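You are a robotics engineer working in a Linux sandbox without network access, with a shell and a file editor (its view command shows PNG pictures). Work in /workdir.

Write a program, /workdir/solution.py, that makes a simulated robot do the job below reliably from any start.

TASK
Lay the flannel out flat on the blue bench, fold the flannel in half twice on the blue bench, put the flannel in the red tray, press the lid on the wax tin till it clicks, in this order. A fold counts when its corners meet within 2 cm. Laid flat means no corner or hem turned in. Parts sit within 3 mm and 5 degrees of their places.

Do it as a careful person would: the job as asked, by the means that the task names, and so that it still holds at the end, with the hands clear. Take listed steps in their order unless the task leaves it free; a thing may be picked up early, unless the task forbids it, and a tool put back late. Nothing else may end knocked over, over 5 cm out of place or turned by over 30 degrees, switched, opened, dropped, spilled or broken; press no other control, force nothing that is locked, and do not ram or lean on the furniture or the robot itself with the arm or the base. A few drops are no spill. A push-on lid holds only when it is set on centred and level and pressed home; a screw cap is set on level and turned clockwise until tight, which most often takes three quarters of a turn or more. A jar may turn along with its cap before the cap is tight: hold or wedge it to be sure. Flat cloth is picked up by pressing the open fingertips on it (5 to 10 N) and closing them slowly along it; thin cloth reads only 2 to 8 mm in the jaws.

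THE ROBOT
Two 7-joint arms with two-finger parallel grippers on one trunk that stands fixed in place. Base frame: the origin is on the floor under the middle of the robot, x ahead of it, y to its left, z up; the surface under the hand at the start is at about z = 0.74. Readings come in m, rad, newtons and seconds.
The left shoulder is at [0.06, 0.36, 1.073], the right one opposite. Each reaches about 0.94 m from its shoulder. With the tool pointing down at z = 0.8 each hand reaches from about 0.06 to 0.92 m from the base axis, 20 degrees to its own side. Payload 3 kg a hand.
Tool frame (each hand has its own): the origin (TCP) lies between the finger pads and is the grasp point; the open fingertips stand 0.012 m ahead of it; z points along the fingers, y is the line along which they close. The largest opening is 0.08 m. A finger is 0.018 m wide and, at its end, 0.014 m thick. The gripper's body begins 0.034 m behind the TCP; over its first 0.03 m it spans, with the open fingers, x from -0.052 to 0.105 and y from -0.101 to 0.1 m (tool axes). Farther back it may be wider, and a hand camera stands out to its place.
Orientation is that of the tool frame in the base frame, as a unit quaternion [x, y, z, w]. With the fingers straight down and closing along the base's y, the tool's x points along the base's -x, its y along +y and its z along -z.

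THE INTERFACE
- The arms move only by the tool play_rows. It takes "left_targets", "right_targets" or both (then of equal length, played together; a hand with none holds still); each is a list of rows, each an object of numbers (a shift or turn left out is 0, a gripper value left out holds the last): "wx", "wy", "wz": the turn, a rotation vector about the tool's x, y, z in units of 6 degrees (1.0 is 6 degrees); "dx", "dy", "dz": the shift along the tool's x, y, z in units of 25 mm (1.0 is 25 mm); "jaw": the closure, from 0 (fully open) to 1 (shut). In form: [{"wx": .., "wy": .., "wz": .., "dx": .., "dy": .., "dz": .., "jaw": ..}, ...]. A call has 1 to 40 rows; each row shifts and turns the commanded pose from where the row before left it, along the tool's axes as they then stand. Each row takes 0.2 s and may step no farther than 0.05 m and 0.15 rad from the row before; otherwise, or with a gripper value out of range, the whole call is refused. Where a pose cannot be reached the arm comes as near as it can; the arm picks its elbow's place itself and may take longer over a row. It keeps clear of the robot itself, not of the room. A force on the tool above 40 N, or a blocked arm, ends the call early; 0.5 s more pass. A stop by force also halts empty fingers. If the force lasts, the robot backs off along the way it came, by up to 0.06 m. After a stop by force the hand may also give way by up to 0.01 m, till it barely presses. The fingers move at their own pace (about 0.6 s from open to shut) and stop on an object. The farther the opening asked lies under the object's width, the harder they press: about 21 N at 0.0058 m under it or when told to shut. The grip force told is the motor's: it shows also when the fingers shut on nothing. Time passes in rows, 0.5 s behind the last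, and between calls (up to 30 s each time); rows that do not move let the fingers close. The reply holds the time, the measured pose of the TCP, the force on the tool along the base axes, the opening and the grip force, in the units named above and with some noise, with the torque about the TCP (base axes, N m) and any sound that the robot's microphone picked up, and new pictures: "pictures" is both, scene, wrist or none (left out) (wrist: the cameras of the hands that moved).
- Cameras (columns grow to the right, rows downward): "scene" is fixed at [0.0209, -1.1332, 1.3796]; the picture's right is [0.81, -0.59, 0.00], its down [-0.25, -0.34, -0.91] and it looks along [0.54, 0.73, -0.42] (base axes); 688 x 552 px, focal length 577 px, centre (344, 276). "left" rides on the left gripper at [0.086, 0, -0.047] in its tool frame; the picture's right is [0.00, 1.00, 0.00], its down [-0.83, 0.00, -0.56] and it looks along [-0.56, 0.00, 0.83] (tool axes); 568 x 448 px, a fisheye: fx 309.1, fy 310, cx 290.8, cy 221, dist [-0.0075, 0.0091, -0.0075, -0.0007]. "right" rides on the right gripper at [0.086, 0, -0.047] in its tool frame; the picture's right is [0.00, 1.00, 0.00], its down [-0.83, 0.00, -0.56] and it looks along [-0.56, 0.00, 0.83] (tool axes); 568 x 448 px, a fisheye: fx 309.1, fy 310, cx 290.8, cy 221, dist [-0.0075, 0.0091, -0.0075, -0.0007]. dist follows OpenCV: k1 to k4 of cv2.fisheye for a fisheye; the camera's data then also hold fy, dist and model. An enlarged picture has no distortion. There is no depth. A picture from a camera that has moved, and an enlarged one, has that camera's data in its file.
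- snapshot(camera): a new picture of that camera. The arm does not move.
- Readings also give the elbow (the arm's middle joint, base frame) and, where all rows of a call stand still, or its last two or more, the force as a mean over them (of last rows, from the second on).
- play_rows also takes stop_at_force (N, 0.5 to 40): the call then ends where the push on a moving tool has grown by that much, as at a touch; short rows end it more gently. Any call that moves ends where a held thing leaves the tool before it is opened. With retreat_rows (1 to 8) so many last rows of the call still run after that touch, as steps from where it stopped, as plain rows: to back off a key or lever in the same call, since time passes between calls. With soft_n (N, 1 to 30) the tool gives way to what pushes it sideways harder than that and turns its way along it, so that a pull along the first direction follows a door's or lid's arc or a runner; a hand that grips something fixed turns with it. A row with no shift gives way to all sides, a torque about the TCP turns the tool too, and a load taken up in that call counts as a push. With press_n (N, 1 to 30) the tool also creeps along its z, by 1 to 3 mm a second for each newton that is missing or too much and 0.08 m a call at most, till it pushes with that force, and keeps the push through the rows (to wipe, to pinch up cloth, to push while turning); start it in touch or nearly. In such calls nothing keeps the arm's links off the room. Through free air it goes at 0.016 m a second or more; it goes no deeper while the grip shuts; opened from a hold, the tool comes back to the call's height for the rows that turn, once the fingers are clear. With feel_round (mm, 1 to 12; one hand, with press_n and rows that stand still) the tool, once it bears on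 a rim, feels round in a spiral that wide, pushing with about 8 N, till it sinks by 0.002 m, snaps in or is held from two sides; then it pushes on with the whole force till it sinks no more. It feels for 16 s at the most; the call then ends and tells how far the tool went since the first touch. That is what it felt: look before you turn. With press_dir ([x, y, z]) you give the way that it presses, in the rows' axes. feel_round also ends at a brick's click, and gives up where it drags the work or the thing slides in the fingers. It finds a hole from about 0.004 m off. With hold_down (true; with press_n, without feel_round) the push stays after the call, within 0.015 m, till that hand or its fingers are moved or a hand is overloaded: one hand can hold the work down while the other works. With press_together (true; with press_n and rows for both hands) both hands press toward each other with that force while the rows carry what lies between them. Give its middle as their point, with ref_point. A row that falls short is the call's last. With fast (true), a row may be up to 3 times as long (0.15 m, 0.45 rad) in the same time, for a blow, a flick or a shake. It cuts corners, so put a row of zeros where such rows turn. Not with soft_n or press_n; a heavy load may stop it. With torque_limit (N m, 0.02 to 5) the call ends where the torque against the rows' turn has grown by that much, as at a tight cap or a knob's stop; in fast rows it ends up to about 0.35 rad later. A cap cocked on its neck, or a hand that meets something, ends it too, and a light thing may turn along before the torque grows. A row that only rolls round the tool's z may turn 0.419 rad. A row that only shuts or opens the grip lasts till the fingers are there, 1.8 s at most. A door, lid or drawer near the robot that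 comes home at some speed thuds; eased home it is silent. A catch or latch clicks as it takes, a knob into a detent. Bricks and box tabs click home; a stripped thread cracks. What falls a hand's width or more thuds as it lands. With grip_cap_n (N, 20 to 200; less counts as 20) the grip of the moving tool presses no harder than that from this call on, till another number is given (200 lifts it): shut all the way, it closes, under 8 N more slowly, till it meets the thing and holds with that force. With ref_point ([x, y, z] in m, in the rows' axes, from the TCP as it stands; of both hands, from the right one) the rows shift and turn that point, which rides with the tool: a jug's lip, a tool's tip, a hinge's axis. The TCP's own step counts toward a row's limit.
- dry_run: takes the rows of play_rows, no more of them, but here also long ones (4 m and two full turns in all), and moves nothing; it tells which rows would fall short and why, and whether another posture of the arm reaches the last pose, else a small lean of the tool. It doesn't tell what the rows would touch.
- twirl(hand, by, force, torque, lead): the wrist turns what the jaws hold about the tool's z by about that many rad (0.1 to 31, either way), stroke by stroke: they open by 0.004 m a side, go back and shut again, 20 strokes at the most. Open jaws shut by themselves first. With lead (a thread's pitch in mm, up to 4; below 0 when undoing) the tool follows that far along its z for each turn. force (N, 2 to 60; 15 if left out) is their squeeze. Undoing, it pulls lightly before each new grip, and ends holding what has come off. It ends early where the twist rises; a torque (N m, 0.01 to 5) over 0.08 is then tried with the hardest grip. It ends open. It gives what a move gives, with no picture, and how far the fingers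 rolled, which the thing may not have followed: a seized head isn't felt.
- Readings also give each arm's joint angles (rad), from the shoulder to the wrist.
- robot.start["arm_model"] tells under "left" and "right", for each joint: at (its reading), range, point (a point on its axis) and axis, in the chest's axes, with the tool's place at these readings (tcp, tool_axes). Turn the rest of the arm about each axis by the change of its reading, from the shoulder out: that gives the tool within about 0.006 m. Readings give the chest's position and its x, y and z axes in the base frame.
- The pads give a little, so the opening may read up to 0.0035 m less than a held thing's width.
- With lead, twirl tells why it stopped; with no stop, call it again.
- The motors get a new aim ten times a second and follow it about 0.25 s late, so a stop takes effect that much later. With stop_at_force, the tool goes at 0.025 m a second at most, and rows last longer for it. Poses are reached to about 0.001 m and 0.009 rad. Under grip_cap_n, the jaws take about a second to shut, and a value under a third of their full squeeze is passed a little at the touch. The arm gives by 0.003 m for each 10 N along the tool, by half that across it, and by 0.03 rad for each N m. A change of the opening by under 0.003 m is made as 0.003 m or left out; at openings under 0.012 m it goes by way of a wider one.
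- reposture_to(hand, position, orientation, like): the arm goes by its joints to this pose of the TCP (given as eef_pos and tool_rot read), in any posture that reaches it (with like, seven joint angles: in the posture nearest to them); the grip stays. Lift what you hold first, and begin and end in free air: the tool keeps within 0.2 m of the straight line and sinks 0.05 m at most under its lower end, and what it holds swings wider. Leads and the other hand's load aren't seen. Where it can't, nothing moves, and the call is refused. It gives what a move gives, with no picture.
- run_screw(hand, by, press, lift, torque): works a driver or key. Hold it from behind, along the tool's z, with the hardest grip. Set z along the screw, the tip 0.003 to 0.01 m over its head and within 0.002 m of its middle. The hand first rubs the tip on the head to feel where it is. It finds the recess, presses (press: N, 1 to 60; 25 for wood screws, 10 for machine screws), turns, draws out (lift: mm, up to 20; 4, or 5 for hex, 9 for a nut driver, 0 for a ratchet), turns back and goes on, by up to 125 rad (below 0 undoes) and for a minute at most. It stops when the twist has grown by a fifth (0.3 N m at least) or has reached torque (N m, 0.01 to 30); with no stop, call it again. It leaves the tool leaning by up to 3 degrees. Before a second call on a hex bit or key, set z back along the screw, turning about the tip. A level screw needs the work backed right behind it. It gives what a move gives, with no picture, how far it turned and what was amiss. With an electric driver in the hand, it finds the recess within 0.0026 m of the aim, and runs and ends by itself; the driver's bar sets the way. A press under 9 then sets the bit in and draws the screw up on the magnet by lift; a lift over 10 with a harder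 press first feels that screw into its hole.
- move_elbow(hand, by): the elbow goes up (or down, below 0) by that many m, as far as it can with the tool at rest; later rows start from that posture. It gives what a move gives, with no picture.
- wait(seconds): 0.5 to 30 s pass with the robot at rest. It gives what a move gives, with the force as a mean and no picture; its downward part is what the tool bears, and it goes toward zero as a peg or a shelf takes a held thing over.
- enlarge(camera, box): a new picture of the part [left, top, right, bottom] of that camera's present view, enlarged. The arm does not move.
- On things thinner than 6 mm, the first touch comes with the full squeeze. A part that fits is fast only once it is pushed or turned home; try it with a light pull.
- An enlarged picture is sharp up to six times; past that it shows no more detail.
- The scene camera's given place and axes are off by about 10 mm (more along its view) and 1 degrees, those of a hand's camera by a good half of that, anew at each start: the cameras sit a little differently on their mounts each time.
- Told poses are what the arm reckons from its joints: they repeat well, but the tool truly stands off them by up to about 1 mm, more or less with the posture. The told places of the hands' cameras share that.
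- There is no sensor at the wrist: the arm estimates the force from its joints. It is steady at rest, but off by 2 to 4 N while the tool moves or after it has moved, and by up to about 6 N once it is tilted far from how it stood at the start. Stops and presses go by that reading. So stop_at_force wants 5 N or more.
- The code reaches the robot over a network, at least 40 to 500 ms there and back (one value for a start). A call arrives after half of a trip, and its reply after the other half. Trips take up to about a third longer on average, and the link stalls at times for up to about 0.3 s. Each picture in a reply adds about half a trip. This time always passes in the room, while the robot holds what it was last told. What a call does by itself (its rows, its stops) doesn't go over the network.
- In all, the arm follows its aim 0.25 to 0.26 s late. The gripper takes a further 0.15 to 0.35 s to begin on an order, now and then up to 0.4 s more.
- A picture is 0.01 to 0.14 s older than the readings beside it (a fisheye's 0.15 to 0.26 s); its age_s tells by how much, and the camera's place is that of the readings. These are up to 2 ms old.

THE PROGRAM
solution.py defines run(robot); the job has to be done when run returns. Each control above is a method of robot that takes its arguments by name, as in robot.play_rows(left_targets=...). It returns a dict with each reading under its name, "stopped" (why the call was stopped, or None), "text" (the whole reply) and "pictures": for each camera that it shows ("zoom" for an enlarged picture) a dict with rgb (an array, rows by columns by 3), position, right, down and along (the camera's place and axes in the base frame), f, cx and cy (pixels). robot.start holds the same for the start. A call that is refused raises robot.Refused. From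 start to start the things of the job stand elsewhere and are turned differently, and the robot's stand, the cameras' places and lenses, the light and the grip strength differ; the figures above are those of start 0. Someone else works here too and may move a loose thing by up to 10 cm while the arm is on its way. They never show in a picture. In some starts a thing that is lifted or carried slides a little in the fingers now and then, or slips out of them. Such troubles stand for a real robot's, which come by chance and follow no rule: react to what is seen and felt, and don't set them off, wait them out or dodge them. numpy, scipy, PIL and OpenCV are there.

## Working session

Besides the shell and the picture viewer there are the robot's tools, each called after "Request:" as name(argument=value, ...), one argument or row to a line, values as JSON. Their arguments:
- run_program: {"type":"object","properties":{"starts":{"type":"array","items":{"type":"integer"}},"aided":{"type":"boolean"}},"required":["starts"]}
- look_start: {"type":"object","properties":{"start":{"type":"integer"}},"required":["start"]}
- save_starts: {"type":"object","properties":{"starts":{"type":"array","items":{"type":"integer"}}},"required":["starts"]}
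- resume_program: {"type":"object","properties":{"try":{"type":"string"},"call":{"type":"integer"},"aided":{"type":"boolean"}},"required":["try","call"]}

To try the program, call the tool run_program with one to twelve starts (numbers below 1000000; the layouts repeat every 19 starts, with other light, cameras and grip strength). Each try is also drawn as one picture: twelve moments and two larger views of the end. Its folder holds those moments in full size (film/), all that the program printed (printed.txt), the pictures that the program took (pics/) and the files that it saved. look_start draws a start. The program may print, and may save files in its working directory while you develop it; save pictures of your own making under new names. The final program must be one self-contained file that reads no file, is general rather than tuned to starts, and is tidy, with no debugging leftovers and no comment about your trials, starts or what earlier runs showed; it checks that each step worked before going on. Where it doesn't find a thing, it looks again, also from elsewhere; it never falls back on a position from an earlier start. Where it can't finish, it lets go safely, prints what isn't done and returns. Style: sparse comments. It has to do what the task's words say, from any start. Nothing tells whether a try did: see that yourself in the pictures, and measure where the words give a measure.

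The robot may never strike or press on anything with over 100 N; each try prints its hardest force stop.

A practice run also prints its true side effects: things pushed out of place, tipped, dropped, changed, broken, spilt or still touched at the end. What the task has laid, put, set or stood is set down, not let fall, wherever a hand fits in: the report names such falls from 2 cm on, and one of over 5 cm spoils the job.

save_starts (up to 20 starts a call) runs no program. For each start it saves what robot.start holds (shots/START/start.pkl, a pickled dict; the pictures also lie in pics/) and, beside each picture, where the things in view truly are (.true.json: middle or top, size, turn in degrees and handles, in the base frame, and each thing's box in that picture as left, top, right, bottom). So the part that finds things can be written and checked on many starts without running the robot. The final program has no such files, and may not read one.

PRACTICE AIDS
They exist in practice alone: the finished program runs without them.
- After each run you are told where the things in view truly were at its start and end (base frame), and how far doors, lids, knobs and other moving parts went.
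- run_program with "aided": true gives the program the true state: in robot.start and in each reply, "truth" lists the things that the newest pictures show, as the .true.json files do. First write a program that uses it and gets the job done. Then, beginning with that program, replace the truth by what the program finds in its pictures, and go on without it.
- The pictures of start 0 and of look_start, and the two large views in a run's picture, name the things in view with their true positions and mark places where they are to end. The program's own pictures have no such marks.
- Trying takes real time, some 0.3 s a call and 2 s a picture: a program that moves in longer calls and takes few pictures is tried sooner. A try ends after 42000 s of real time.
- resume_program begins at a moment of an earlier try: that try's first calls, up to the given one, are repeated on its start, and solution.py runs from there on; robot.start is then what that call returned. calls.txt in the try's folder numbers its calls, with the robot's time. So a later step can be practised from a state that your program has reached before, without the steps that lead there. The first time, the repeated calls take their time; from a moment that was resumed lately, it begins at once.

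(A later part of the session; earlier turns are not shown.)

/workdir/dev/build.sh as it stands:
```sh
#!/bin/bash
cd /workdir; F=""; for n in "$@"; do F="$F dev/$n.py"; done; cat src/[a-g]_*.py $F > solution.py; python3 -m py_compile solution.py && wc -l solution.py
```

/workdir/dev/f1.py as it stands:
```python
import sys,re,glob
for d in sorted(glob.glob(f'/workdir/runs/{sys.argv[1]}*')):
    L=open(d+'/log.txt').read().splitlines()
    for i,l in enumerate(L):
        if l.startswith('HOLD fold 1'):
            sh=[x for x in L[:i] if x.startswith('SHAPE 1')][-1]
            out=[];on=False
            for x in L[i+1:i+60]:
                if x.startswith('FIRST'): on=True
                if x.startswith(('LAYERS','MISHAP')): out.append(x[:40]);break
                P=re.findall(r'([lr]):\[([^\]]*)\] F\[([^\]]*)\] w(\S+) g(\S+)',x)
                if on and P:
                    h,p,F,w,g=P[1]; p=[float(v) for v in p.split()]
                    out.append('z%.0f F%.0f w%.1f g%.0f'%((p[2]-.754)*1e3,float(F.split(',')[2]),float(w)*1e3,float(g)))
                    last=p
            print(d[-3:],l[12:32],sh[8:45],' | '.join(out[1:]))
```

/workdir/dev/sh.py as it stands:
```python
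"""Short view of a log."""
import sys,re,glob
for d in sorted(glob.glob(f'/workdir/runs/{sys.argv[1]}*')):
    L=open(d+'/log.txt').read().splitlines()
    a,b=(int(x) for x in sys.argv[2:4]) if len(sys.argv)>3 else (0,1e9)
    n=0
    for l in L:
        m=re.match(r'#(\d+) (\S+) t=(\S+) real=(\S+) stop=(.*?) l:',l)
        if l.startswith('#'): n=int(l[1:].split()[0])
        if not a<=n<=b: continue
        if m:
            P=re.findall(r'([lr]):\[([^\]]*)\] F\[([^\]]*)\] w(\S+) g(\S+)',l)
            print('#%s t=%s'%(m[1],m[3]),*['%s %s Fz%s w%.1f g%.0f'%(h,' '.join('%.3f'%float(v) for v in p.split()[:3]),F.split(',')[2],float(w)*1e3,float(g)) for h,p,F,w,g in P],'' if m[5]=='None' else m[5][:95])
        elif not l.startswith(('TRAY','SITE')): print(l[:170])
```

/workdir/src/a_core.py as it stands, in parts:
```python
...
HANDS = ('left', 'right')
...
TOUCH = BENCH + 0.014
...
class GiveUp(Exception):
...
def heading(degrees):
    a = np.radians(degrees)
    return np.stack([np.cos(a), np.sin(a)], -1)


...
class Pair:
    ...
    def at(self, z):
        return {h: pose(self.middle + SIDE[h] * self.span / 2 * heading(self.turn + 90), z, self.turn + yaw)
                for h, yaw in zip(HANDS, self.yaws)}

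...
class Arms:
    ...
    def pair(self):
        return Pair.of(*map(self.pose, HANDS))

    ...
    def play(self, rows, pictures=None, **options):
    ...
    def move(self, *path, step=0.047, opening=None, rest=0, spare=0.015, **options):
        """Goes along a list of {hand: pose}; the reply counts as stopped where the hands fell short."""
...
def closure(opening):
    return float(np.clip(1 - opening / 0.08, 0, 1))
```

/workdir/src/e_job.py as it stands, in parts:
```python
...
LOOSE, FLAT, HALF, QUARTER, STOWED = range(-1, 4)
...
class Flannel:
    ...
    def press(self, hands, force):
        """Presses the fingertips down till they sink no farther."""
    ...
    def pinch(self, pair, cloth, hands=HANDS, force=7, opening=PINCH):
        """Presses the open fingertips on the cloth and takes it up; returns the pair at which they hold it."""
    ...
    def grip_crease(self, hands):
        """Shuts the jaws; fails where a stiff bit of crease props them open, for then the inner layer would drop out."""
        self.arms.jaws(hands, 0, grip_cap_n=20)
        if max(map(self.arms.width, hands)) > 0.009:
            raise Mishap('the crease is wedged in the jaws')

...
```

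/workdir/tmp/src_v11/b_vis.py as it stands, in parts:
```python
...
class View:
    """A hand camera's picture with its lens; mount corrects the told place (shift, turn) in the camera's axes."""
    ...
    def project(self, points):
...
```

```bash
cd /workdir; python3 dev/hs.py 060 | cut -c1-260 | head -120; cat src/f_lid.py
```

```text
start114 t=565  | @5 a.29 rim !a_pinch_has_missed [6/27] | @16 a.27 rim T23 [34/26] | @33 a.74 hem T21 [131/126] | 0@54 a.99 fold 0 !a_pinch_has_missed [22/0] | @65 a.94 whole T26 [126/123] | 0@85 a1.02 fold 0 !a_pinch_has_missed [0/27] | @96 a.93 whole T25 [1
start115 t=312  | @5 a.33 rim T25 [18/26] | @20 a.61 hem T25 [132/132] | @39 a.91 whole T25 [132/124] | 0@59 a1.01 fold 0 [18/24] | 1@73 a.51 fold 1 [34/50] | 2@96 a.25 stow [48/54] | 3@115 a.26 LID
start118 t=2232  | @5 a.27 rim T18 [22/29] | @20 a.49 rim !a_pinch_has_missed [25/0] | @44 a.44 rim T26 [25/36] | @60 a.50 rim T31 [29/25] | @77 a.46 rim T31 [22/29] | @93 a.50 rim T37 [29/29] | @109 a.35 rim T22 [18/58] | @125 a.26 shake left  | @137 a.33 rim
start119 t=417  | @5 a.28 rim T19 [78/27] | @27 a.29 rim !and_has_lost_the_flannel [51/0] | @45 a.19 rim T22 [32/46] | @60 a.35 rim T33 [27/27] | @78 a.66 hem T19 [127/124] | @97 a.98 whole T26 [132/132] | 0@118 a1.02 fold 0 [27/24] | 1@134 a.51 fold 1 [35/43]
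start121 t=1075  | @5 a.24 rim T19 [53/25] | @27 a.27 rim T36 [24/25] | @43 a.69 rim T23 [37/24] | @59 a.80 whole T25 [130/126] | @80 a1.00 whole T25 [133/132] | @99 a1.00 wipe right [0/0] | @109 a1.00 hem T24 [126/133] | @129 a.99 wipe right [0/0] | @142 a1.0
start124 t=337  | @5 a.29 rim T22 [23/27] | @20 a.64 hem T17 [133/133] | @39 a.81 whole T24 [127/123] | @61 a.94 whole T25 [127/126] | 0@79 a.99 fold 0 [22/26] | 1@95 a.51 fold 1 [39/46] | 2@120 a.25 stow [43/53] | 3@138 a.26 LID
start125 t=743  | @5 a.28 rim T22 [24/26] | @19 a.52 rim T36 [19/20] | @34 a.49 hem T18 [132/127] | @56 a.67 rim T31 [19/34] | @72 a.76 whole T25 [126/126] | 0@93 a1.00 fold 0 [23/23] | 1@109 a.50 fold 1 !and_has_lost_the_flannel [17/0] | @132 a.46 whole T25 [
start127 t=2404  | @5 a.30 rim T19 [50/22] | @19 a.29 rim T24 [25/32] | @37 a.66 rim T28 [29/36] | @55 a.69 hem T25 [126/130] | @74 a1.01 hem T24 [130/122] | @94 a1.00 wipe right !n_the_way_of_the_fingers [0/0] | @106 a1.01 hem T20 [122/130] | @125 a1.00 hem o
start128 t=907  | @5 a.22 shake right  | @17 a.34 rim T33 [28/24] | @34 a.53 hem T25 [124/126] | @53 a.81 hem T19 [132/132] | @77 a.83 hem T23 [132/128] | @98 a.87 hem T21 [134/132] | @119 a.85 hem T22 [132/124] | @139 a.91 hem T21 [134/132] | @158 a.89 hem T2
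start129 t=2394  | @5 a.27 rim T21 [26/22] | @21 a.51 rim T36 [26/24] | @36 a.45 rim T37 [29/27] | @51 a.42 rim T25 [30/22] | @67 a.32 rim T32 [26/26] | @82 a.31 rim T23 [19/27] | @98 a.36 rim T44 [26/22] | @114 a.40 shake left  | @127 a.34 hem T18 [130/130] |
start131 t=596  | @5 a.31 rim T24 [19/26] | @21 a.53 hem T15 [112/131] | @50 a.88 hem T24 [133/131] | @69 a1.03 whole T25 [125/128] | 0@88 a1.02 fold 0 [27/18] | @103 a.50 whole T26 [125/126] | @121 a.63 hem T22 [131/131] | @141 a.99 whole T24 [134/125] | @160
start132 t=2522  | @5 a.30 rim T28 [23/25] | @21 a.38 rim T31 [27/29] | @37 a.70 whole T25 [127/129] | @56 a.98 whole T25 [135/131] | 0@76 a1.02 fold 0 [25/25] | @91 a.50 hem T24 [122/127] | 0@110 a.99 fold 0 [25/17] | @125 a.50 hem T23 [127/120] | @150 a.50 r


# ---------------------------------------------------------------- the lid

class Lid:
    HAND = 'right'
    GRIP = BENCH + 0.0145
    CARRY = GRIP + TIN_HEIGHT + 0.018
    SEATED = GRIP + TIN_HEIGHT - 0.0075

    def __init__(self, cell):
        self.cell, self.arms, self.bench = cell, cell.arms, cell.bench
        self.yaw = 0.0

    def over(self, xy, z, **options):
        return self.arms.move({self.HAND: pose(xy, z, self.yaw)}, spare=0, **options)

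    def view(self, xy, z):
        return self.cell.views(self.over(xy, z, rest=2, pictures='wrist'))[0]

    def height(self):
        return self.arms.place(self.HAND)[2]

    def holding(self):
        return abs(self.arms.width(self.HAND) - 2 * LID_RADIUS) < 0.005

    def park(self):
        self.arms.move(*self.cell.route(Pair([0.42, -0.05], 0, 0.7, [0, 0]), 1.0), opening=0.08)

    def locate(self, name, find, z):
        """A thing's middle, from two opposite views, in which the camera's errors cancel."""
        near = getattr(self.bench, name)
        for _ in range(3 if near is not None else 0):
            easy, found = easy_yaw(self.HAND, near), []
            for self.yaw in sorted((easy - 90, easy + 90), key=lambda yaw: abs(yaw - self.yaw)):
                found.append(find(self.view(near, z + 0.09), near, z))
            seen = [circle[:2] for circle in found if circle is not None]
            if not seen:
                break
            before, near = near, np.mean(seen, 0)
            log('FOUND', name, seen, near, {k: o['centre'] for k, o in self.arms.truth.items() if 'wax' in k})  # DBG
            if len(seen) == 2 and norm(seen[0] - seen[1]) < 0.012 and norm(near - before) < 0.02:
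                setattr(self.bench, name, near)
                return near
        setattr(self.bench, name, None)
        self.cell.find_things()
        self.park()
        raise Mishap(f'the {name} is not to be seen')

    def in_hand(self, view, expected=None):
        """The middle of the lid's ring in the tool's axes, or None; its size tells its height."""
        tcp, turn = self.arms.place(self.HAND), self.arms.rotation(self.HAND)
        if expected is None:
            z = tcp[2] - self.GRIP + BENCH + LID_HEIGHT
            circle = find_lid(view, tcp[:2], z, 0.035)
        else:
            *rough, z = tcp + turn.apply(expected)
            circle = fit_lid(view, rough, z)
        if circle is not None and self.holding():
            return turn.inv().apply(view.place + ([*circle[:2], z] - view.place) * LID_RING / circle[2] - tcp)

    def pick_up(self, lid, tin):
        """Grips the lid; returns how it lies in the fingers."""
        easy = easy_yaw(self.HAND, (lid + tin) / 2)
        self.yaw = easy + wrap(bearing(lid - tin) - easy, 180)
        circle = find_lid(self.view(lid, BENCH + 0.07), lid, BENCH + LID_HEIGHT)
        if circle is None or norm(circle[:2] - lid) > 0.007:
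            raise Mishap('the lid has moved')
        self.over(lid, self.GRIP + 0.018)
        if self.over(lid, self.GRIP, stop_at_force=9)['stopped']:
            raise Mishap('something is in the way of the fingers')
        self.arms.jaws([self.HAND], 0, grip_cap_n=35)
        ring = self.in_hand(self.view(lid, self.GRIP + 0.002))
        if ring is None or norm(ring[:2]) > 0.012:
            raise Mishap('the grip on the lid is off')
        return ring

    def check_grip(self, view, ring):
        now = self.in_hand(view, ring)
        log('INHAND', ring, now)  # DBG
        if now is None or norm(now[:2] - ring[:2]) > 0.002 or abs(now[2] - ring[2]) > 0.003:
            raise Mishap('the lid has slipped')

    def set_on(self, lid, tin, ring):
        self.over(lid, self.CARRY)
        view = self.view(tin + 0.06 * heading(self.yaw), self.CARRY)
        self.check_grip(view, ring)
        circle = find_tin(view, tin, BENCH + TIN_HEIGHT)
        if circle is None or norm(circle[:2] - tin) > 0.008:
            raise Mishap('the tin has moved')
        self.check_grip(self.view(tin, self.CARRY - 0.008), ring)
        self.over(tin, self.SEATED, step=0.003, stop_at_force=6)
        self.arms.stay([self.HAND], 4, press_n=7)
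        if self.holding() and self.height() > self.SEATED + 0.002:
            self.arms.stay([self.HAND], 6, press_n=8, feel_round=3)
        if not self.holding() or self.height() > self.SEATED + 0.002:
            raise Mishap('the lid does not go on')

    def press_home(self):
        """Presses till it clicks: first in the grip, then with the shut fingers on its middle."""
        arms, hands = self.arms, [self.HAND]
        middle = arms.place(self.HAND)[:2]
        for force in (18, 30):
            if not arms.clicked:
                arms.stay(hands, 6, press_n=force)
        arms.jaws(hands, 0.075)
        self.over(middle, self.CARRY)
        if not arms.clicked:
            arms.jaws(hands, 0)
            self.over(middle, self.SEATED + 0.008, stop_at_force=9)
            arms.stay(hands, 8, press_n=30)
            if not arms.clicked:
                arms.play({self.HAND: [dict(dz=0.04)] * 8})
            self.over(middle, self.CARRY)
            arms.jaws(hands, 0.08)

    def let_go(self):
        """Puts the lid back where it lay, if it is still held."""
        if self.arms.width(self.HAND) < 0.07:
            if self.holding():
                self.over(self.arms.place(self.HAND), self.CARRY + 0.01 if self.height() > self.GRIP + 0.01 else self.height())
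                self.over(self.bench.lid, self.height())
                self.over(self.bench.lid, self.GRIP, stop_at_force=6)
            self.arms.jaws([self.HAND], 0.08)
        self.over(self.arms.place(self.HAND), max(self.height(), HOVER))

    def undone(self):
        return STEPS[-1:]

    def do(self):
        self.park()
        for _ in range(8):
            try:
                tin = self.locate('tin', find_tin, BENCH + TIN_HEIGHT)
                lid = self.locate('lid', find_lid, BENCH + LID_HEIGHT)
                ring = self.pick_up(lid, tin)
                self.arms.clicked = False
                self.set_on(lid, tin, ring)
                break
            except Mishap as mishap:
                log('MISHAP', mishap)  # DBG
                trouble = mishap
                self.let_go()
        else:
            raise GiveUp(trouble)
        self.press_home()
        top = BENCH + TIN_HEIGHT + 0.003
        if find_lid(self.view(tin, top + 0.09), tin, top) is None or not self.arms.clicked:
            raise GiveUp('the lid has not clicked home')
        log('LID DONE', {k: (o['centre'], o['tilt']) for k, o in self.arms.truth.items() if 'wax' in k})  # DBG
        self.park()
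```

```bash
cd /workdir; python3 dev/sh.py 060_start129 366 400 | cut -c1-250 | head -70; python3 dev/f1.py 060 | cut -c1-200
```

```text
#366 t=856.3 l 0.512 0.037 0.768 Fz 2.1 w2.6 g22 r 0.532 -0.263 0.768 Fz 1.2 w2.6 g22 
#367 t=858.7 l 0.526 0.038 0.768 Fz 0.7 w30.1 g0 r 0.546 -0.262 0.768 Fz 1.4 w30.1 g0 
#368 t=860.3 l 0.548 0.041 0.760 Fz 2.3 w30.1 g0 r 0.567 -0.261 0.759 Fz 1.3 w30.1 g0 
#369 t=861.5 l 0.548 0.040 0.820 Fz 1.6 w30.1 g0 r 0.568 -0.260 0.820 Fz 2.7 w30.1 g0 
#370 t=864.0 l 0.440 0.031 1.080 Fz 1.8 w45.1 g0 r 0.440 -0.272 1.080 Fz 1.0 w45.0 g0 
#371 t=866.3 l 0.440 0.031 1.080 Fz 2.2 w45.1 g0 r 0.440 -0.272 1.080 Fz 1.4 w45.0 g0 
#372 t=867.6 l 0.440 0.031 1.081 Fz 3.0 w45.1 g0 r 0.440 -0.271 1.080 Fz 1.5 w45.0 g0 
SHAPE 1 off [ 0.0019 -0.0026 -0.0024  0.0004] stray 0.0041 blunt 0.0036 skew 0.0003 area 0.501 [[0.364, 0.042], [0.386, -0.29], [0.548, -0.278], [0.53, 0.049]]
RIDGE 4.6 [0.0028 0.0036 0.0003 0.0021]
STAGE 1 call 372 area 0.50
#373 dry 31 every row is in reach
STATE 23 call 373 area 0.50 [(92, 1.5, 0.18, (332, 161)), (92, 1.2, 0.18, (162, 329)), (84, 1.8, 0.4, (330, 165)), (86, 0.8, 0.21, (164, 331))]
HOLD fold 1 [ 0.4603 -0.1188] -86.54975897789431 to [ 0.51 -0.03] 0
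#374 t=871.0 l 0.532 -0.114 0.838 Fz 2.1 w45.1 g0 r 0.387 -0.123 0.839 Fz 1.4 w45.0 g0 
#375 t=872.2 l 0.534 -0.114 0.767 Fz 1.3 w45.1 g0 r 0.387 -0.124 0.840 Fz 1.8 w45.0 g0 
#376 t=873.4 l 0.534 -0.114 0.755 Fz 4.3 w45.1 g0 r 0.387 -0.124 0.840 Fz 1.9 w45.0 g0 
    TORQUE [0.08, -0.17, -0.04] [-0.13, 0.07, -0.08]
#377 t=874.6 l 0.534 -0.115 0.755 Fz 7.5 w45.1 g0 r 0.387 -0.124 0.840 Fz 2.0 w45.0 g0 
    TORQUE [0.13, -0.17, -0.01] [-0.15, 0.07, -0.08]
#378 t=883.6 l 0.534 -0.115 0.755 Fz 6.9 w3.4 g23 r 0.387 -0.124 0.840 Fz 2.0 w45.0 g0 
    TORQUE [-0.07, -0.11, -0.05] [-0.14, 0.09, -0.09]
#379 t=884.4 l 0.532 -0.113 0.775 Fz -0.3 w3.4 g23 r 0.387 -0.124 0.840 Fz 1.5 w45.0 g0 
FIRST 0.0034 0.0026
#380 t=885.3 l 0.533 -0.116 0.795 Fz 0.2 w3.4 g23 r 0.387 -0.123 0.768 Fz 2.1 w45.0 g0 
#381 t=886.1 l 0.533 -0.113 0.808 Fz 1.9 w3.4 g23 r 0.387 -0.123 0.770 Fz 1.2 w45.0 g0 
#382 t=888.9 l 0.533 -0.114 0.808 Fz 2.0 w3.4 g23 r 0.387 -0.123 0.770 Fz 1.2 w10.1 g0 
#383 t=890.1 l 0.533 -0.115 0.767 Fz 1.9 w3.4 g23 r 0.387 -0.124 0.764 Fz 3.1 w10.1 g0 
#384 t=891.1 l 0.533 -0.114 0.758 Fz 3.3 w3.4 g23 r 0.388 -0.123 0.757 Fz 2.7 w10.1 g0 
#385 t=892.2 l 0.533 -0.114 0.757 Fz 3.9 w3.4 g23 r 0.388 -0.123 0.755 Fz 4.3 w10.1 g0 
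    TORQUE [-0.05, 0.01, 0.1] [-0.35, 0.13, -0.06]
#386 t=893.4 l 0.533 -0.114 0.757 Fz 3.9 w3.4 g23 r 0.388 -0.123 0.755 Fz 5.5 w10.1 g0 
    TORQUE [-0.06, 0.0, 0.11] [-0.37, 0.08, -0.04]
#387 t=894.6 l 0.533 -0.114 0.757 Fz 3.7 w3.4 g23 r 0.388 -0.123 0.755 Fz 6.5 w0.0 g18 
    TORQUE [-0.07, 0.01, 0.1] [-0.37, 0.1, -0.04]
#388 t=895.5 l 0.533 -0.114 0.813 Fz 1.7 w3.4 g23 r 0.388 -0.123 0.813 Fz 0.4 w0.0 g18 
MISHAP a hand has lost the flannel
#389 t=898.2 l 0.533 -0.114 0.766 Fz 1.2 w3.4 g23 r 0.387 -0.123 0.813 Fz 1.0 w0.0 g19 
#390 t=899.5 l 0.533 -0.114 0.766 Fz 1.5 w44.6 g0 r 0.387 -0.123 0.813 Fz 0.6 w45.1 g0 
#391 t=904.0 l 0.457 0.032 1.080 Fz 2.2 w44.6 g0 r 0.458 -0.270 1.079 Fz 0.7 w45.1 g0 
#392 t=905.6 l 0.457 0.032 1.080 Fz 1.4 w44.6 g0 r 0.458 -0.269 1.079 Fz 1.1 w45.1 g0 
SHAPE 0 off [-0.0261 -0.1649 -0.0659 -0.1614] stray 0.0142 blunt 0.0167 skew 0.0015 area 0.434 [[0.388, 0.027], [0.395, -0.277], [0.558, -0.254], [0.556, 0.01]]
STAGE -1 call 392 area 0.43
#393 dry 17 every row is in reach
HOLD whole  (array([ 0.4343, -0.2317]), array([0.9794, 0.2021])) (array([ 0.4275, -0.016 ]), array([ 0.9999, -0.0131])) 1.7998907603491716 0.21581531138820748 [-92.5533  
STATE 24 call 393 area 0.43 [(93, 1.7, 0.16, (309, 160)), (90, 0.8, 0.13, (160, 261)), (95, 2.1, 0.13, (261, 167)), (98, 1.9, 0.34, (167, 307))]
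#394 t=908.6 l 0.427 -0.017 0.841 Fz 1.9 w44.6 g0 r 0.433 -0.232 0.840 Fz 1.5 w45.1 g0 
#395 t=909.9 l 0.427 -0.016 0.766 Fz 2.2 w44.6 g0 r 0.434 -0.232 0.766 Fz 1.3 w45.1 g0 
#396 t=911.1 l 0.428 -0.016 0.755 Fz 4.2 w44.8 g0 r 0.435 -0.231 0.755 Fz 6.5 w45.3 g0 
    TORQUE [0.14, 0.04, 0.11] [-0.25, 0.21, 0.17]
#397 t=912.2 l 0.428 -0.016 0.755 Fz 6.4 w44.6 g0 r 0.435 -0.232 0.755 Fz 5.8 w45.3 g0 
    TORQUE [0.21, -0.03, 0.07] [-0.13, 0.07, 0.19]
#398 t=916.5 l 0.428 -0.017 0.755 Fz 5.3 w2.6 g22 r 0.435 -0.231 0.755 Fz 5.6 w2.4 g22 
    TORQUE [-0.03, -0.01, 0.02] [-0.23, -0.16, 0.17]
#399 t=917.5 l 0.427 -0.018 0.777 Fz 1.8 w2.6 g22 r 0.434 -0.230 0.777 Fz 0.9 w2.4 g22 
#400 t=920.3 l 0.549 0.004 1.125 Fz 1.5 w2.6 g22 r 0.549 -0.205 1.124 Fz 0.0 w2.4 g22 
114 [ 0.4167 -0.0692] -8 off [0.0049 0.0006 0.0056 0.0008] str z16 F0 w44.5 g0 | z16 F1 w10.2 g1 | z10 F1 w10.2 g1 | z4 F1 w10.2 g0 | z2 F4 w10.2 g0 | z1 F7 w10.2 g0 | z1 F7 w6.2 g12 | z59 F1 w6.1 g12
115 [ 0.4993 -0.1083] -9 off [ 0.0016 -0.0012  0.0092  0.001 ] z15 F-1 w45.0 g0 | z15 F-1 w10.0 g0 | z10 F1 w10.0 g0 | z3 F1 w10.0 g0 | z1 F6 w10.0 g0 | z1 F6 w10.0 g0 | z2 F6 w5.2 g17 | z58 F-1 w5.0 
118 [ 0.3966 -0.0864] -8 off [ 0.0041 -0.0003  0.0031  0.002 ] z15 F1 w45.4 g0 | z15 F1 w10.4 g0 | z10 F2 w10.4 g0 | z6 F0 w10.4 g0 | z2 F2 w10.4 g0 | z1 F6 w10.4 g0 | z1 F6 w10.4 g0 | z1 F4 w5.0 g21 
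118 [ 0.3935 -0.0815] -9 off [ 0.0029 -0.001   0.004   0.0017] z15 F2 w45.0 g0 | z15 F2 w10.1 g0 | z11 F2 w10.1 g0 | z6 F2 w10.1 g0 | z4 F2 w10.1 g0 | z2 F3 w10.1 g0 | z1 F4 w10.1 g0 | z1 F5 w10.1 g0 
119 [ 0.4476 -0.11  ] -9 off [0.001  0.0009 0.0046 0.0007] str z16 F0 w45.1 g0 | z16 F-1 w10.0 g0 | z10 F-0 w10.0 g0 | z5 F2 w10.3 g0 | z4 F3 w10.5 g1 | z3 F5 w10.8 g2 | z3 F7 w10.8 g2 | z2 F4 w4.3 g1
121 [ 0.4535 -0.1167] -8 off [ 0.0031  0.0006 -0.0005 -0.0014] z16 F1 w45.0 g0 | z16 F1 w10.0 g0 | z10 F1 w10.0 g0 | z8 F1 w10.0 g0 | z4 F1 w10.0 g0 | z2 F2 w10.0 g0 | z1 F6 w10.0 g1 | z1 F6 w10.0 g0 
124 [ 0.4928 -0.1118] -9 off [ 0.0008  0.0011  0.0026 -0.0004] z15 F0 w45.1 g0 | z15 F1 w9.9 g0 | z10 F2 w9.9 g1 | z7 F2 w9.9 g1 | z5 F2 w9.9 g0 | z3 F1 w9.9 g0 | z1 F2 w9.9 g0 | z1 F6 w9.9 g0 | z1 F7
125 [ 0.494  -0.1105] -9 off [-0.003  -0.0023  0.0062 -0.0009] z16 F-2 w45.0 g0 | z16 F-2 w11.0 g0 | z10 F-2 w11.0 g0 | z3 F-0 w11.0 g0 | z1 F6 w10.9 g0 | z1 F4 w11.0 g0 | z1 F4 w0.0 g25 | z57 F-2 w0.
125 [ 0.4931 -0.114 ] -9 off [-0.004   0.0012  0.0068 -0.0026] 
125 [ 0.4939 -0.1059] -9 off [0.0059 0.0022 0.0059 0.0009] str z15 F-3 w45.2 g0 | z16 F-2 w10.4 g0 | z10 F-0 w10.4 g0 | z3 F-1 w10.4 g0 | z0 F6 w10.4 g0 | z0 F6 w10.4 g0 | z0 F6 w5.0 g19 | z58 F-2 w5.
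127 [ 0.535  -0.1924] 89 off [0.0043 0.0004 0.0068 0.0009] str 
128 [ 0.5198 -0.1319] -8 off [0.0058 0.001  0.0051 0.0009] str 
128 [ 0.5213 -0.1326] -9 off [ 0.0048 -0.0011  0.0034 -0.0016] z16 F-0 w45.2 g0 | z16 F-0 w9.2 g0 | z10 F0 w9.2 g0 | z5 F-0 w9.2 g0 | z2 F2 w9.2 g0 | z1 F5 w9.2 g0 | z1 F4 w4.8 g22 | z59 F-2 w4.8 g22 
129 [ 0.4603 -0.1188] -8 off [ 0.0019 -0.0026 -0.0024  0.0004] z16 F1 w45.0 g0 | z16 F1 w10.1 g0 | z10 F3 w10.1 g0 | z3 F3 w10.1 g0 | z1 F4 w10.1 g0 | z1 F6 w10.1 g0 | z1 F6 w0.0 g18 | z59 F0 w0.0 g18
129 [ 0.4581 -0.1181] -8 off [ 0.0014 -0.0018  0.0026  0.0008] z15 F-0 w45.0 g0 | z15 F0 w10.1 g0 | z10 F0 w10.1 g0 | z3 F0 w10.1 g0 | z1 F6 w10.1 g0 | z1 F6 w10.1 g0 | z1 F7 w0.0 g2 | z58 F0 w0.0 g2 
129 [ 0.4611 -0.1177] -8 off [ 0.0025 -0.0017  0.0041  0.0011] z15 F1 w45.1 g0 | z15 F1 w10.2 g0 | z11 F2 w10.2 g0 | z3 F3 w10.1 g0 | z2 F4 w10.1 g0 | z2 F6 w10.1 g0 | z1 F5 w0.0 g15 | z58 F1 w0.0 g16
129 [ 0.4607 -0.118 ] -8 off [ 0.0018 -0.0011  0.0008  0.0001] z15 F1 w45.1 g0 | z15 F2 w10.2 g0 | z10 F2 w10.2 g0 | z6 F3 w10.2 g0 | z5 F3 w10.2 g0 | z4 F4 w10.1 g0 | z3 F4 w10.1 g0 | z2 F5 w10.1 g0 
131 [ 0.4054 -0.0645] -8 off [ 0.0064 -0.0008  0.0039  0.0014] z15 F-1 w45.1 g0 | z15 F-1 w13.9 g0 | z9 F-1 w8.0 g0 | z4 F1 w10.2 g0 | z1 F4 w10.2 g0 | z1 F14 w10.2 g0 | z1 F4 w5.1 g18 | z58 F-2 w5.1 
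132 [ 0.4136 -0.0726] -8 off [ 0.0047 -0.0021 -0.0024  0.0009] z15 F-1 w44.6 g0 | z15 F-1 w10.4 g0 | z10 F1 w10.4 g1 | z3 F0 w10.4 g0 | z1 F5 w10.4 g0 | z1 F6 w10.4 g0 | z1 F6 w5.5 g23 | z58 F-3 w5.5 
132 [ 0.4075 -0.0642] -8 off [ 0.0043 -0.0007  0.0016 -0.001 ] z16 F0 w45.0 g0 | z16 F1 w10.1 g0 | z9 F0 w10.1 g0 | z4 F0 w10.1 g0 | z1 F6 w10.1 g1 | z1 F4 w10.1 g0 | z1 F4 w4.6 g24 | z59 F-1 w4.6 g24
```

```bash
cd /workdir; cp -r src tmp/src_v12; cat > dev/z2.py <<'EOF'


def _snap(self, tag, hand):
    arms = self.arms
    r = arms.robot.snapshot(camera=hand)
    cv2.imwrite(f'z_{tag}_{hand}.png', r['pictures'][hand]['rgb'][..., ::-1])
    p = arms.robot.start['pictures'].get('scene') or arms.robot.snapshot(camera='scene')['pictures']['scene']
    v = View(p, 'scene')
    u = v.project(np.r_[arms.pair().middle, 0.77])
    r = arms.robot.enlarge(camera='scene', box=[int(u[0] - 80), int(u[1] - 64), int(u[0] + 80), int(u[1] + 64)])
    cv2.imwrite(f'z_{tag}_scene.png', r['pictures']['zoom']['rgb'][..., ::-1])


def _layers(self, pair, cloth):
    arms = self.arms
    first, second = sorted(HANDS, key=lambda h: -pair.at(0)[h][:2] @ self.crease)

    def heights(*z):
        return {h: pair.at(TOUCH + z)[h] for h, z in zip((first, second), z)}

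    self.hem_hand = second
    self.pinch(pair, cloth, [first], 8)
    arms.move(heights(0.04, 0.015))
    arms.move(heights(0.055, 0.015), step=0.02)
    _snap(self, 'a55', second)
    arms.move(heights(0.075, 0.015), step=0.02)
    _snap(self, 'b75', second)
    arms.move(heights(0.055, 0.015), step=0.02)
    arms.play({second: [dict(jaw=closure(o)) for o in (0.038, 0.031, 0.024, 0.017, 0.0105, 0.0105, 0.0105)]}, grip_cap_n=200)
    _snap(self, 'c_shut', second)
    arms.move(heights(0.012, 0.01), step=0.02)
    arms.move(heights(0.003, 0.003), step=0.005, stop_at_force=9)
    self.press([second], 6)
    _snap(self, 'd_down', second)
    self.grip_crease([second])
    raise GiveUp('probe done')
Flannel.pinch_layers = _layers

_init = Flannel.__init__
def _new(self, cell):
    _init(self, cell)
    self.stage, self.crease, self.one_layer = HALF, heading(4), 0.0026
Flannel.__init__ = _new
Flannel.let_go = lambda self: None
EOF
dev/build.sh z2
```

```text
1881 solution.py
```

Request:
resume_program(
  try="060_start129",
  call=372,
  aided=true,
)

```text
start 129: the program ran to its end; ended at 908 s after 33 calls; force stops 1, the hardest at 40 N; side effects: bf flannel is still touched; picture: runs/063_start129/film.png
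truly, at the start (base frame, m): flannel middle [0.553, -0.104, 0.761], its own corners [[0.562, -0.103, 0.741], [0.639, -0.179, 0.741], [0.566, -0.218, 0.741], [0.482, -0.028, 0.741]], 29% lying open; blue bench top [0.648, -0.2, 0.74], turned -90.0 degrees; red tray top [0.5, 0.23, 0.744], turned -90.0 degrees; wax tin middle [0.621, -0.433, 0.753], turned 10.0 degrees; wax tin lid middle [0.437, -0.407, 0.746], turned 22.0 degrees; red tray middle [0.5, 0.23, 0.755], turned -90.0 degrees
truly, at the end (base frame, m): flannel middle [0.507, -0.116, 0.971], its own corners [[0.498, -0.132, 0.859], [0.48, -0.104, 0.865], [0.482, -0.1, 0.87], [0.502, -0.169, 0.876]], 12% lying open; blue bench top [0.648, -0.2, 0.74], turned -90.0 degrees; red tray top [0.5, 0.23, 0.744], turned -90.0 degrees; wax tin middle [0.621, -0.433, 0.753], turned 10.0 degrees; wax tin lid middle [0.437, -0.407, 0.746], turned 22.0 degrees
Stopped: probe done. Not done: the second fold, putting it in the tray, pressing the lid on.
```

```bash
cd /workdir; python3 dev/sh.py 063 0 40 | cut -c1-200 | tail -32; cd runs/063_start129; ls; python3 - <<'EOF'
import cv2,numpy as np,glob
tags=['a55','b75','c_shut','d_down']
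A=[cv2.resize(cv2.imread(glob.glob(f'z_{t}_scene.png')[0]),(500,400)) for t in tags]
B=[cv2.resize(cv2.imread(f'z_{t}_right.png'),(500,400)) for t in tags]
cv2.imwrite('/workdir/tmp/m.png',np.vstack([np.hstack(A),np.hstack(B)]))
EOF
```

```text
    TRUE [[0.389, -0.29, 0.741], [0.368, 0.041, 0.741], [0.364, 0.043, 0.743], [0.392, -0.285, 0.761]] 0.51 0.761
SHAPE 2 off [ 0.1652 -0.0032  0.1641  0.0023] stray 0.0038 blunt 0.0047 skew 0.0023 area 0.502 [[0.364, 0.042], [0.387, -0.287], [0.549, -0.277], [0.531, 0.051]]
SHAPE 1 off [ 0.0002 -0.0032 -0.0009  0.0023] stray 0.0038 blunt 0.0047 skew 0.0023 area 0.502 [[0.364, 0.042], [0.387, -0.287], [0.549, -0.277], [0.531, 0.051]]
RIDGE 4.7 [0.0047 0.0032 0.002  0.001 ]
STAGE 1 call 3 area 0.50
#4 dry 31 every row is in reach
STATE 1 call 4 area 0.50 [(95, 2.3, 0.4, (330, 160)), (93, 1.4, 0.19, (161, 326)), (91, 2.0, 0.27, (327, 163)), (95, 1.0, 0.32, (163, 328))]
HOLD fold 1 [ 0.4609 -0.1176] -86.7663913559938 to [ 0.512 -0.03 ] 0
#5 t=882.2 l 0.534 -0.114 0.840 Fz 0.6 w45.1 g0 r 0.388 -0.123 0.840 Fz 2.4 w45.0 g0 
    TRUE [[0.389, -0.29, 0.741], [0.368, 0.041, 0.741], [0.364, 0.043, 0.743], [0.392, -0.285, 0.761]] 0.51 0.761
#6 t=883.5 l 0.534 -0.114 0.766 Fz 1.8 w45.1 g0 r 0.387 -0.123 0.840 Fz 2.6 w45.0 g0 
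#7 t=885.0 l 0.535 -0.113 0.755 Fz 2.7 w45.1 g0 r 0.387 -0.123 0.840 Fz 2.5 w45.0 g0 stopped in row 3 (left hand): the force on the tool changed by as much as was asked; the comman
#8 t=886.2 l 0.534 -0.114 0.755 Fz 9.1 w45.1 g1 r 0.387 -0.123 0.840 Fz 2.6 w45.0 g0 
    TORQUE [0.02, -0.23, 0.09] [-0.23, -0.06, 0.15]
#9 t=890.3 l 0.535 -0.114 0.755 Fz 8.2 w3.0 g23 r 0.387 -0.123 0.840 Fz 2.6 w45.0 g0 
    TORQUE [0.1, -0.04, -0.02] [-0.23, -0.06, 0.15]
#10 t=891.1 l 0.533 -0.112 0.776 Fz 0.7 w3.0 g23 r 0.387 -0.123 0.840 Fz 2.6 w45.0 g0 
#11 t=892.0 l 0.535 -0.114 0.794 Fz 1.4 w3.0 g23 r 0.387 -0.121 0.769 Fz 2.1 w45.0 g0 
#12 t=892.8 l 0.533 -0.113 0.808 Fz 0.6 w3.0 g23 r 0.388 -0.121 0.769 Fz 1.1 w45.0 g0 
#13 t=894.2 l 0.535 -0.113 0.829 Fz 0.2 w3.0 g23 r 0.388 -0.122 0.769 Fz 1.5 w45.0 g0 
#14 t=895.6 l 0.535 -0.114 0.809 Fz 1.9 w3.0 g23 r 0.388 -0.122 0.769 Fz 1.1 w45.0 g0 
#15 t=898.8 l 0.535 -0.114 0.809 Fz 1.6 w3.0 g22 r 0.388 -0.122 0.769 Fz 1.2 w10.1 g0 
#16 t=900.4 l 0.534 -0.113 0.766 Fz 3.1 w3.0 g23 r 0.387 -0.121 0.764 Fz 1.6 w10.1 g0 
#17 t=901.4 l 0.535 -0.114 0.757 Fz 3.9 w3.0 g23 r 0.388 -0.122 0.756 Fz 2.4 w10.1 g0 
    TORQUE [0.09, 0.05, 0.11] [-0.19, -0.02, 0.08]
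#18 t=902.6 l 0.535 -0.114 0.757 Fz 4.0 w3.0 g23 r 0.387 -0.121 0.755 Fz 4.2 w9.9 g0 
    TORQUE [0.07, 0.05, 0.12] [-0.22, -0.01, 0.12]
#19 t=903.8 l 0.535 -0.114 0.757 Fz 4.0 w3.0 g22 r 0.387 -0.121 0.755 Fz 5.8 w9.9 g0 
    TORQUE [0.08, 0.05, 0.12] [-0.25, 0.0, 0.11]
#20 t=905.5 l 0.535 -0.114 0.757 Fz 4.0 w3.0 g23 r 0.388 -0.122 0.755 Fz 5.3 w0.0 g18 
    TORQUE [0.07, 0.04, 0.11] [-0.27, 0.0, 0.11]
#21 t=907.8 l 0.533 -0.112 1.080 Fz -0.3 w3.0 g23 r 0.389 -0.124 1.078 Fz 0.1 w0.0 g18 
cal.pkl
calls.txt
d01_004.png
film
film.png
log.txt
pics
printed.txt
solution.py
z_a55_right.png
z_a55_scene.png
z_b75_right.png
z_b75_scene.png
z_c_shut_right.png
z_c_shut_scene.png
z_d_down_right.png
z_d_down_scene.png
```

View /workdir/tmp/m.png

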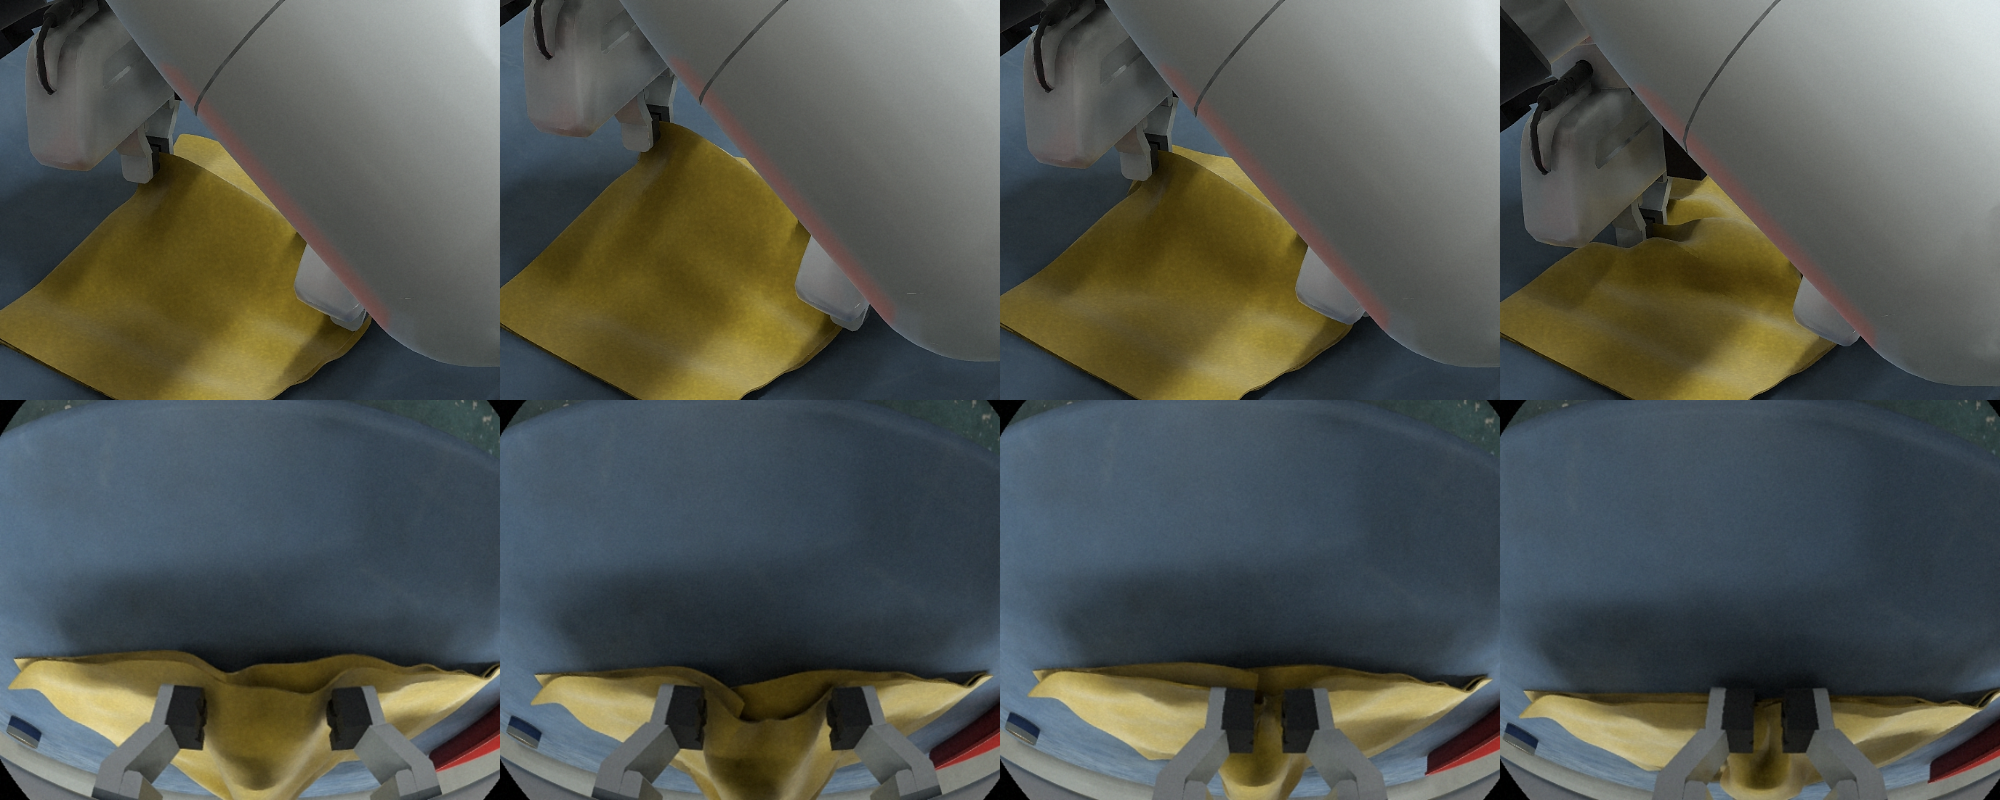

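```bash
cd /workdir/runs/063_start129; python3 - <<'EOF'
import cv2,numpy as np,glob
tags=['a55','b75','c_shut','d_down']
B=[]
for t in tags:
    im=cv2.imread(f'z_{t}_right.png')[260:448,150:430]
    im=np.clip(im.astype(np.float32)*1.7,0,255).astype(np.uint8)
    B.append(cv2.resize(im,None,fx=3.2,fy=3.2,interpolation=cv2.INTER_CUBIC))
cv2.imwrite('/workdir/tmp/m.png',np.vstack([np.hstack(B[:2]),np.hstack(B[2:])]))
EOF
```

```text
(no output)
```

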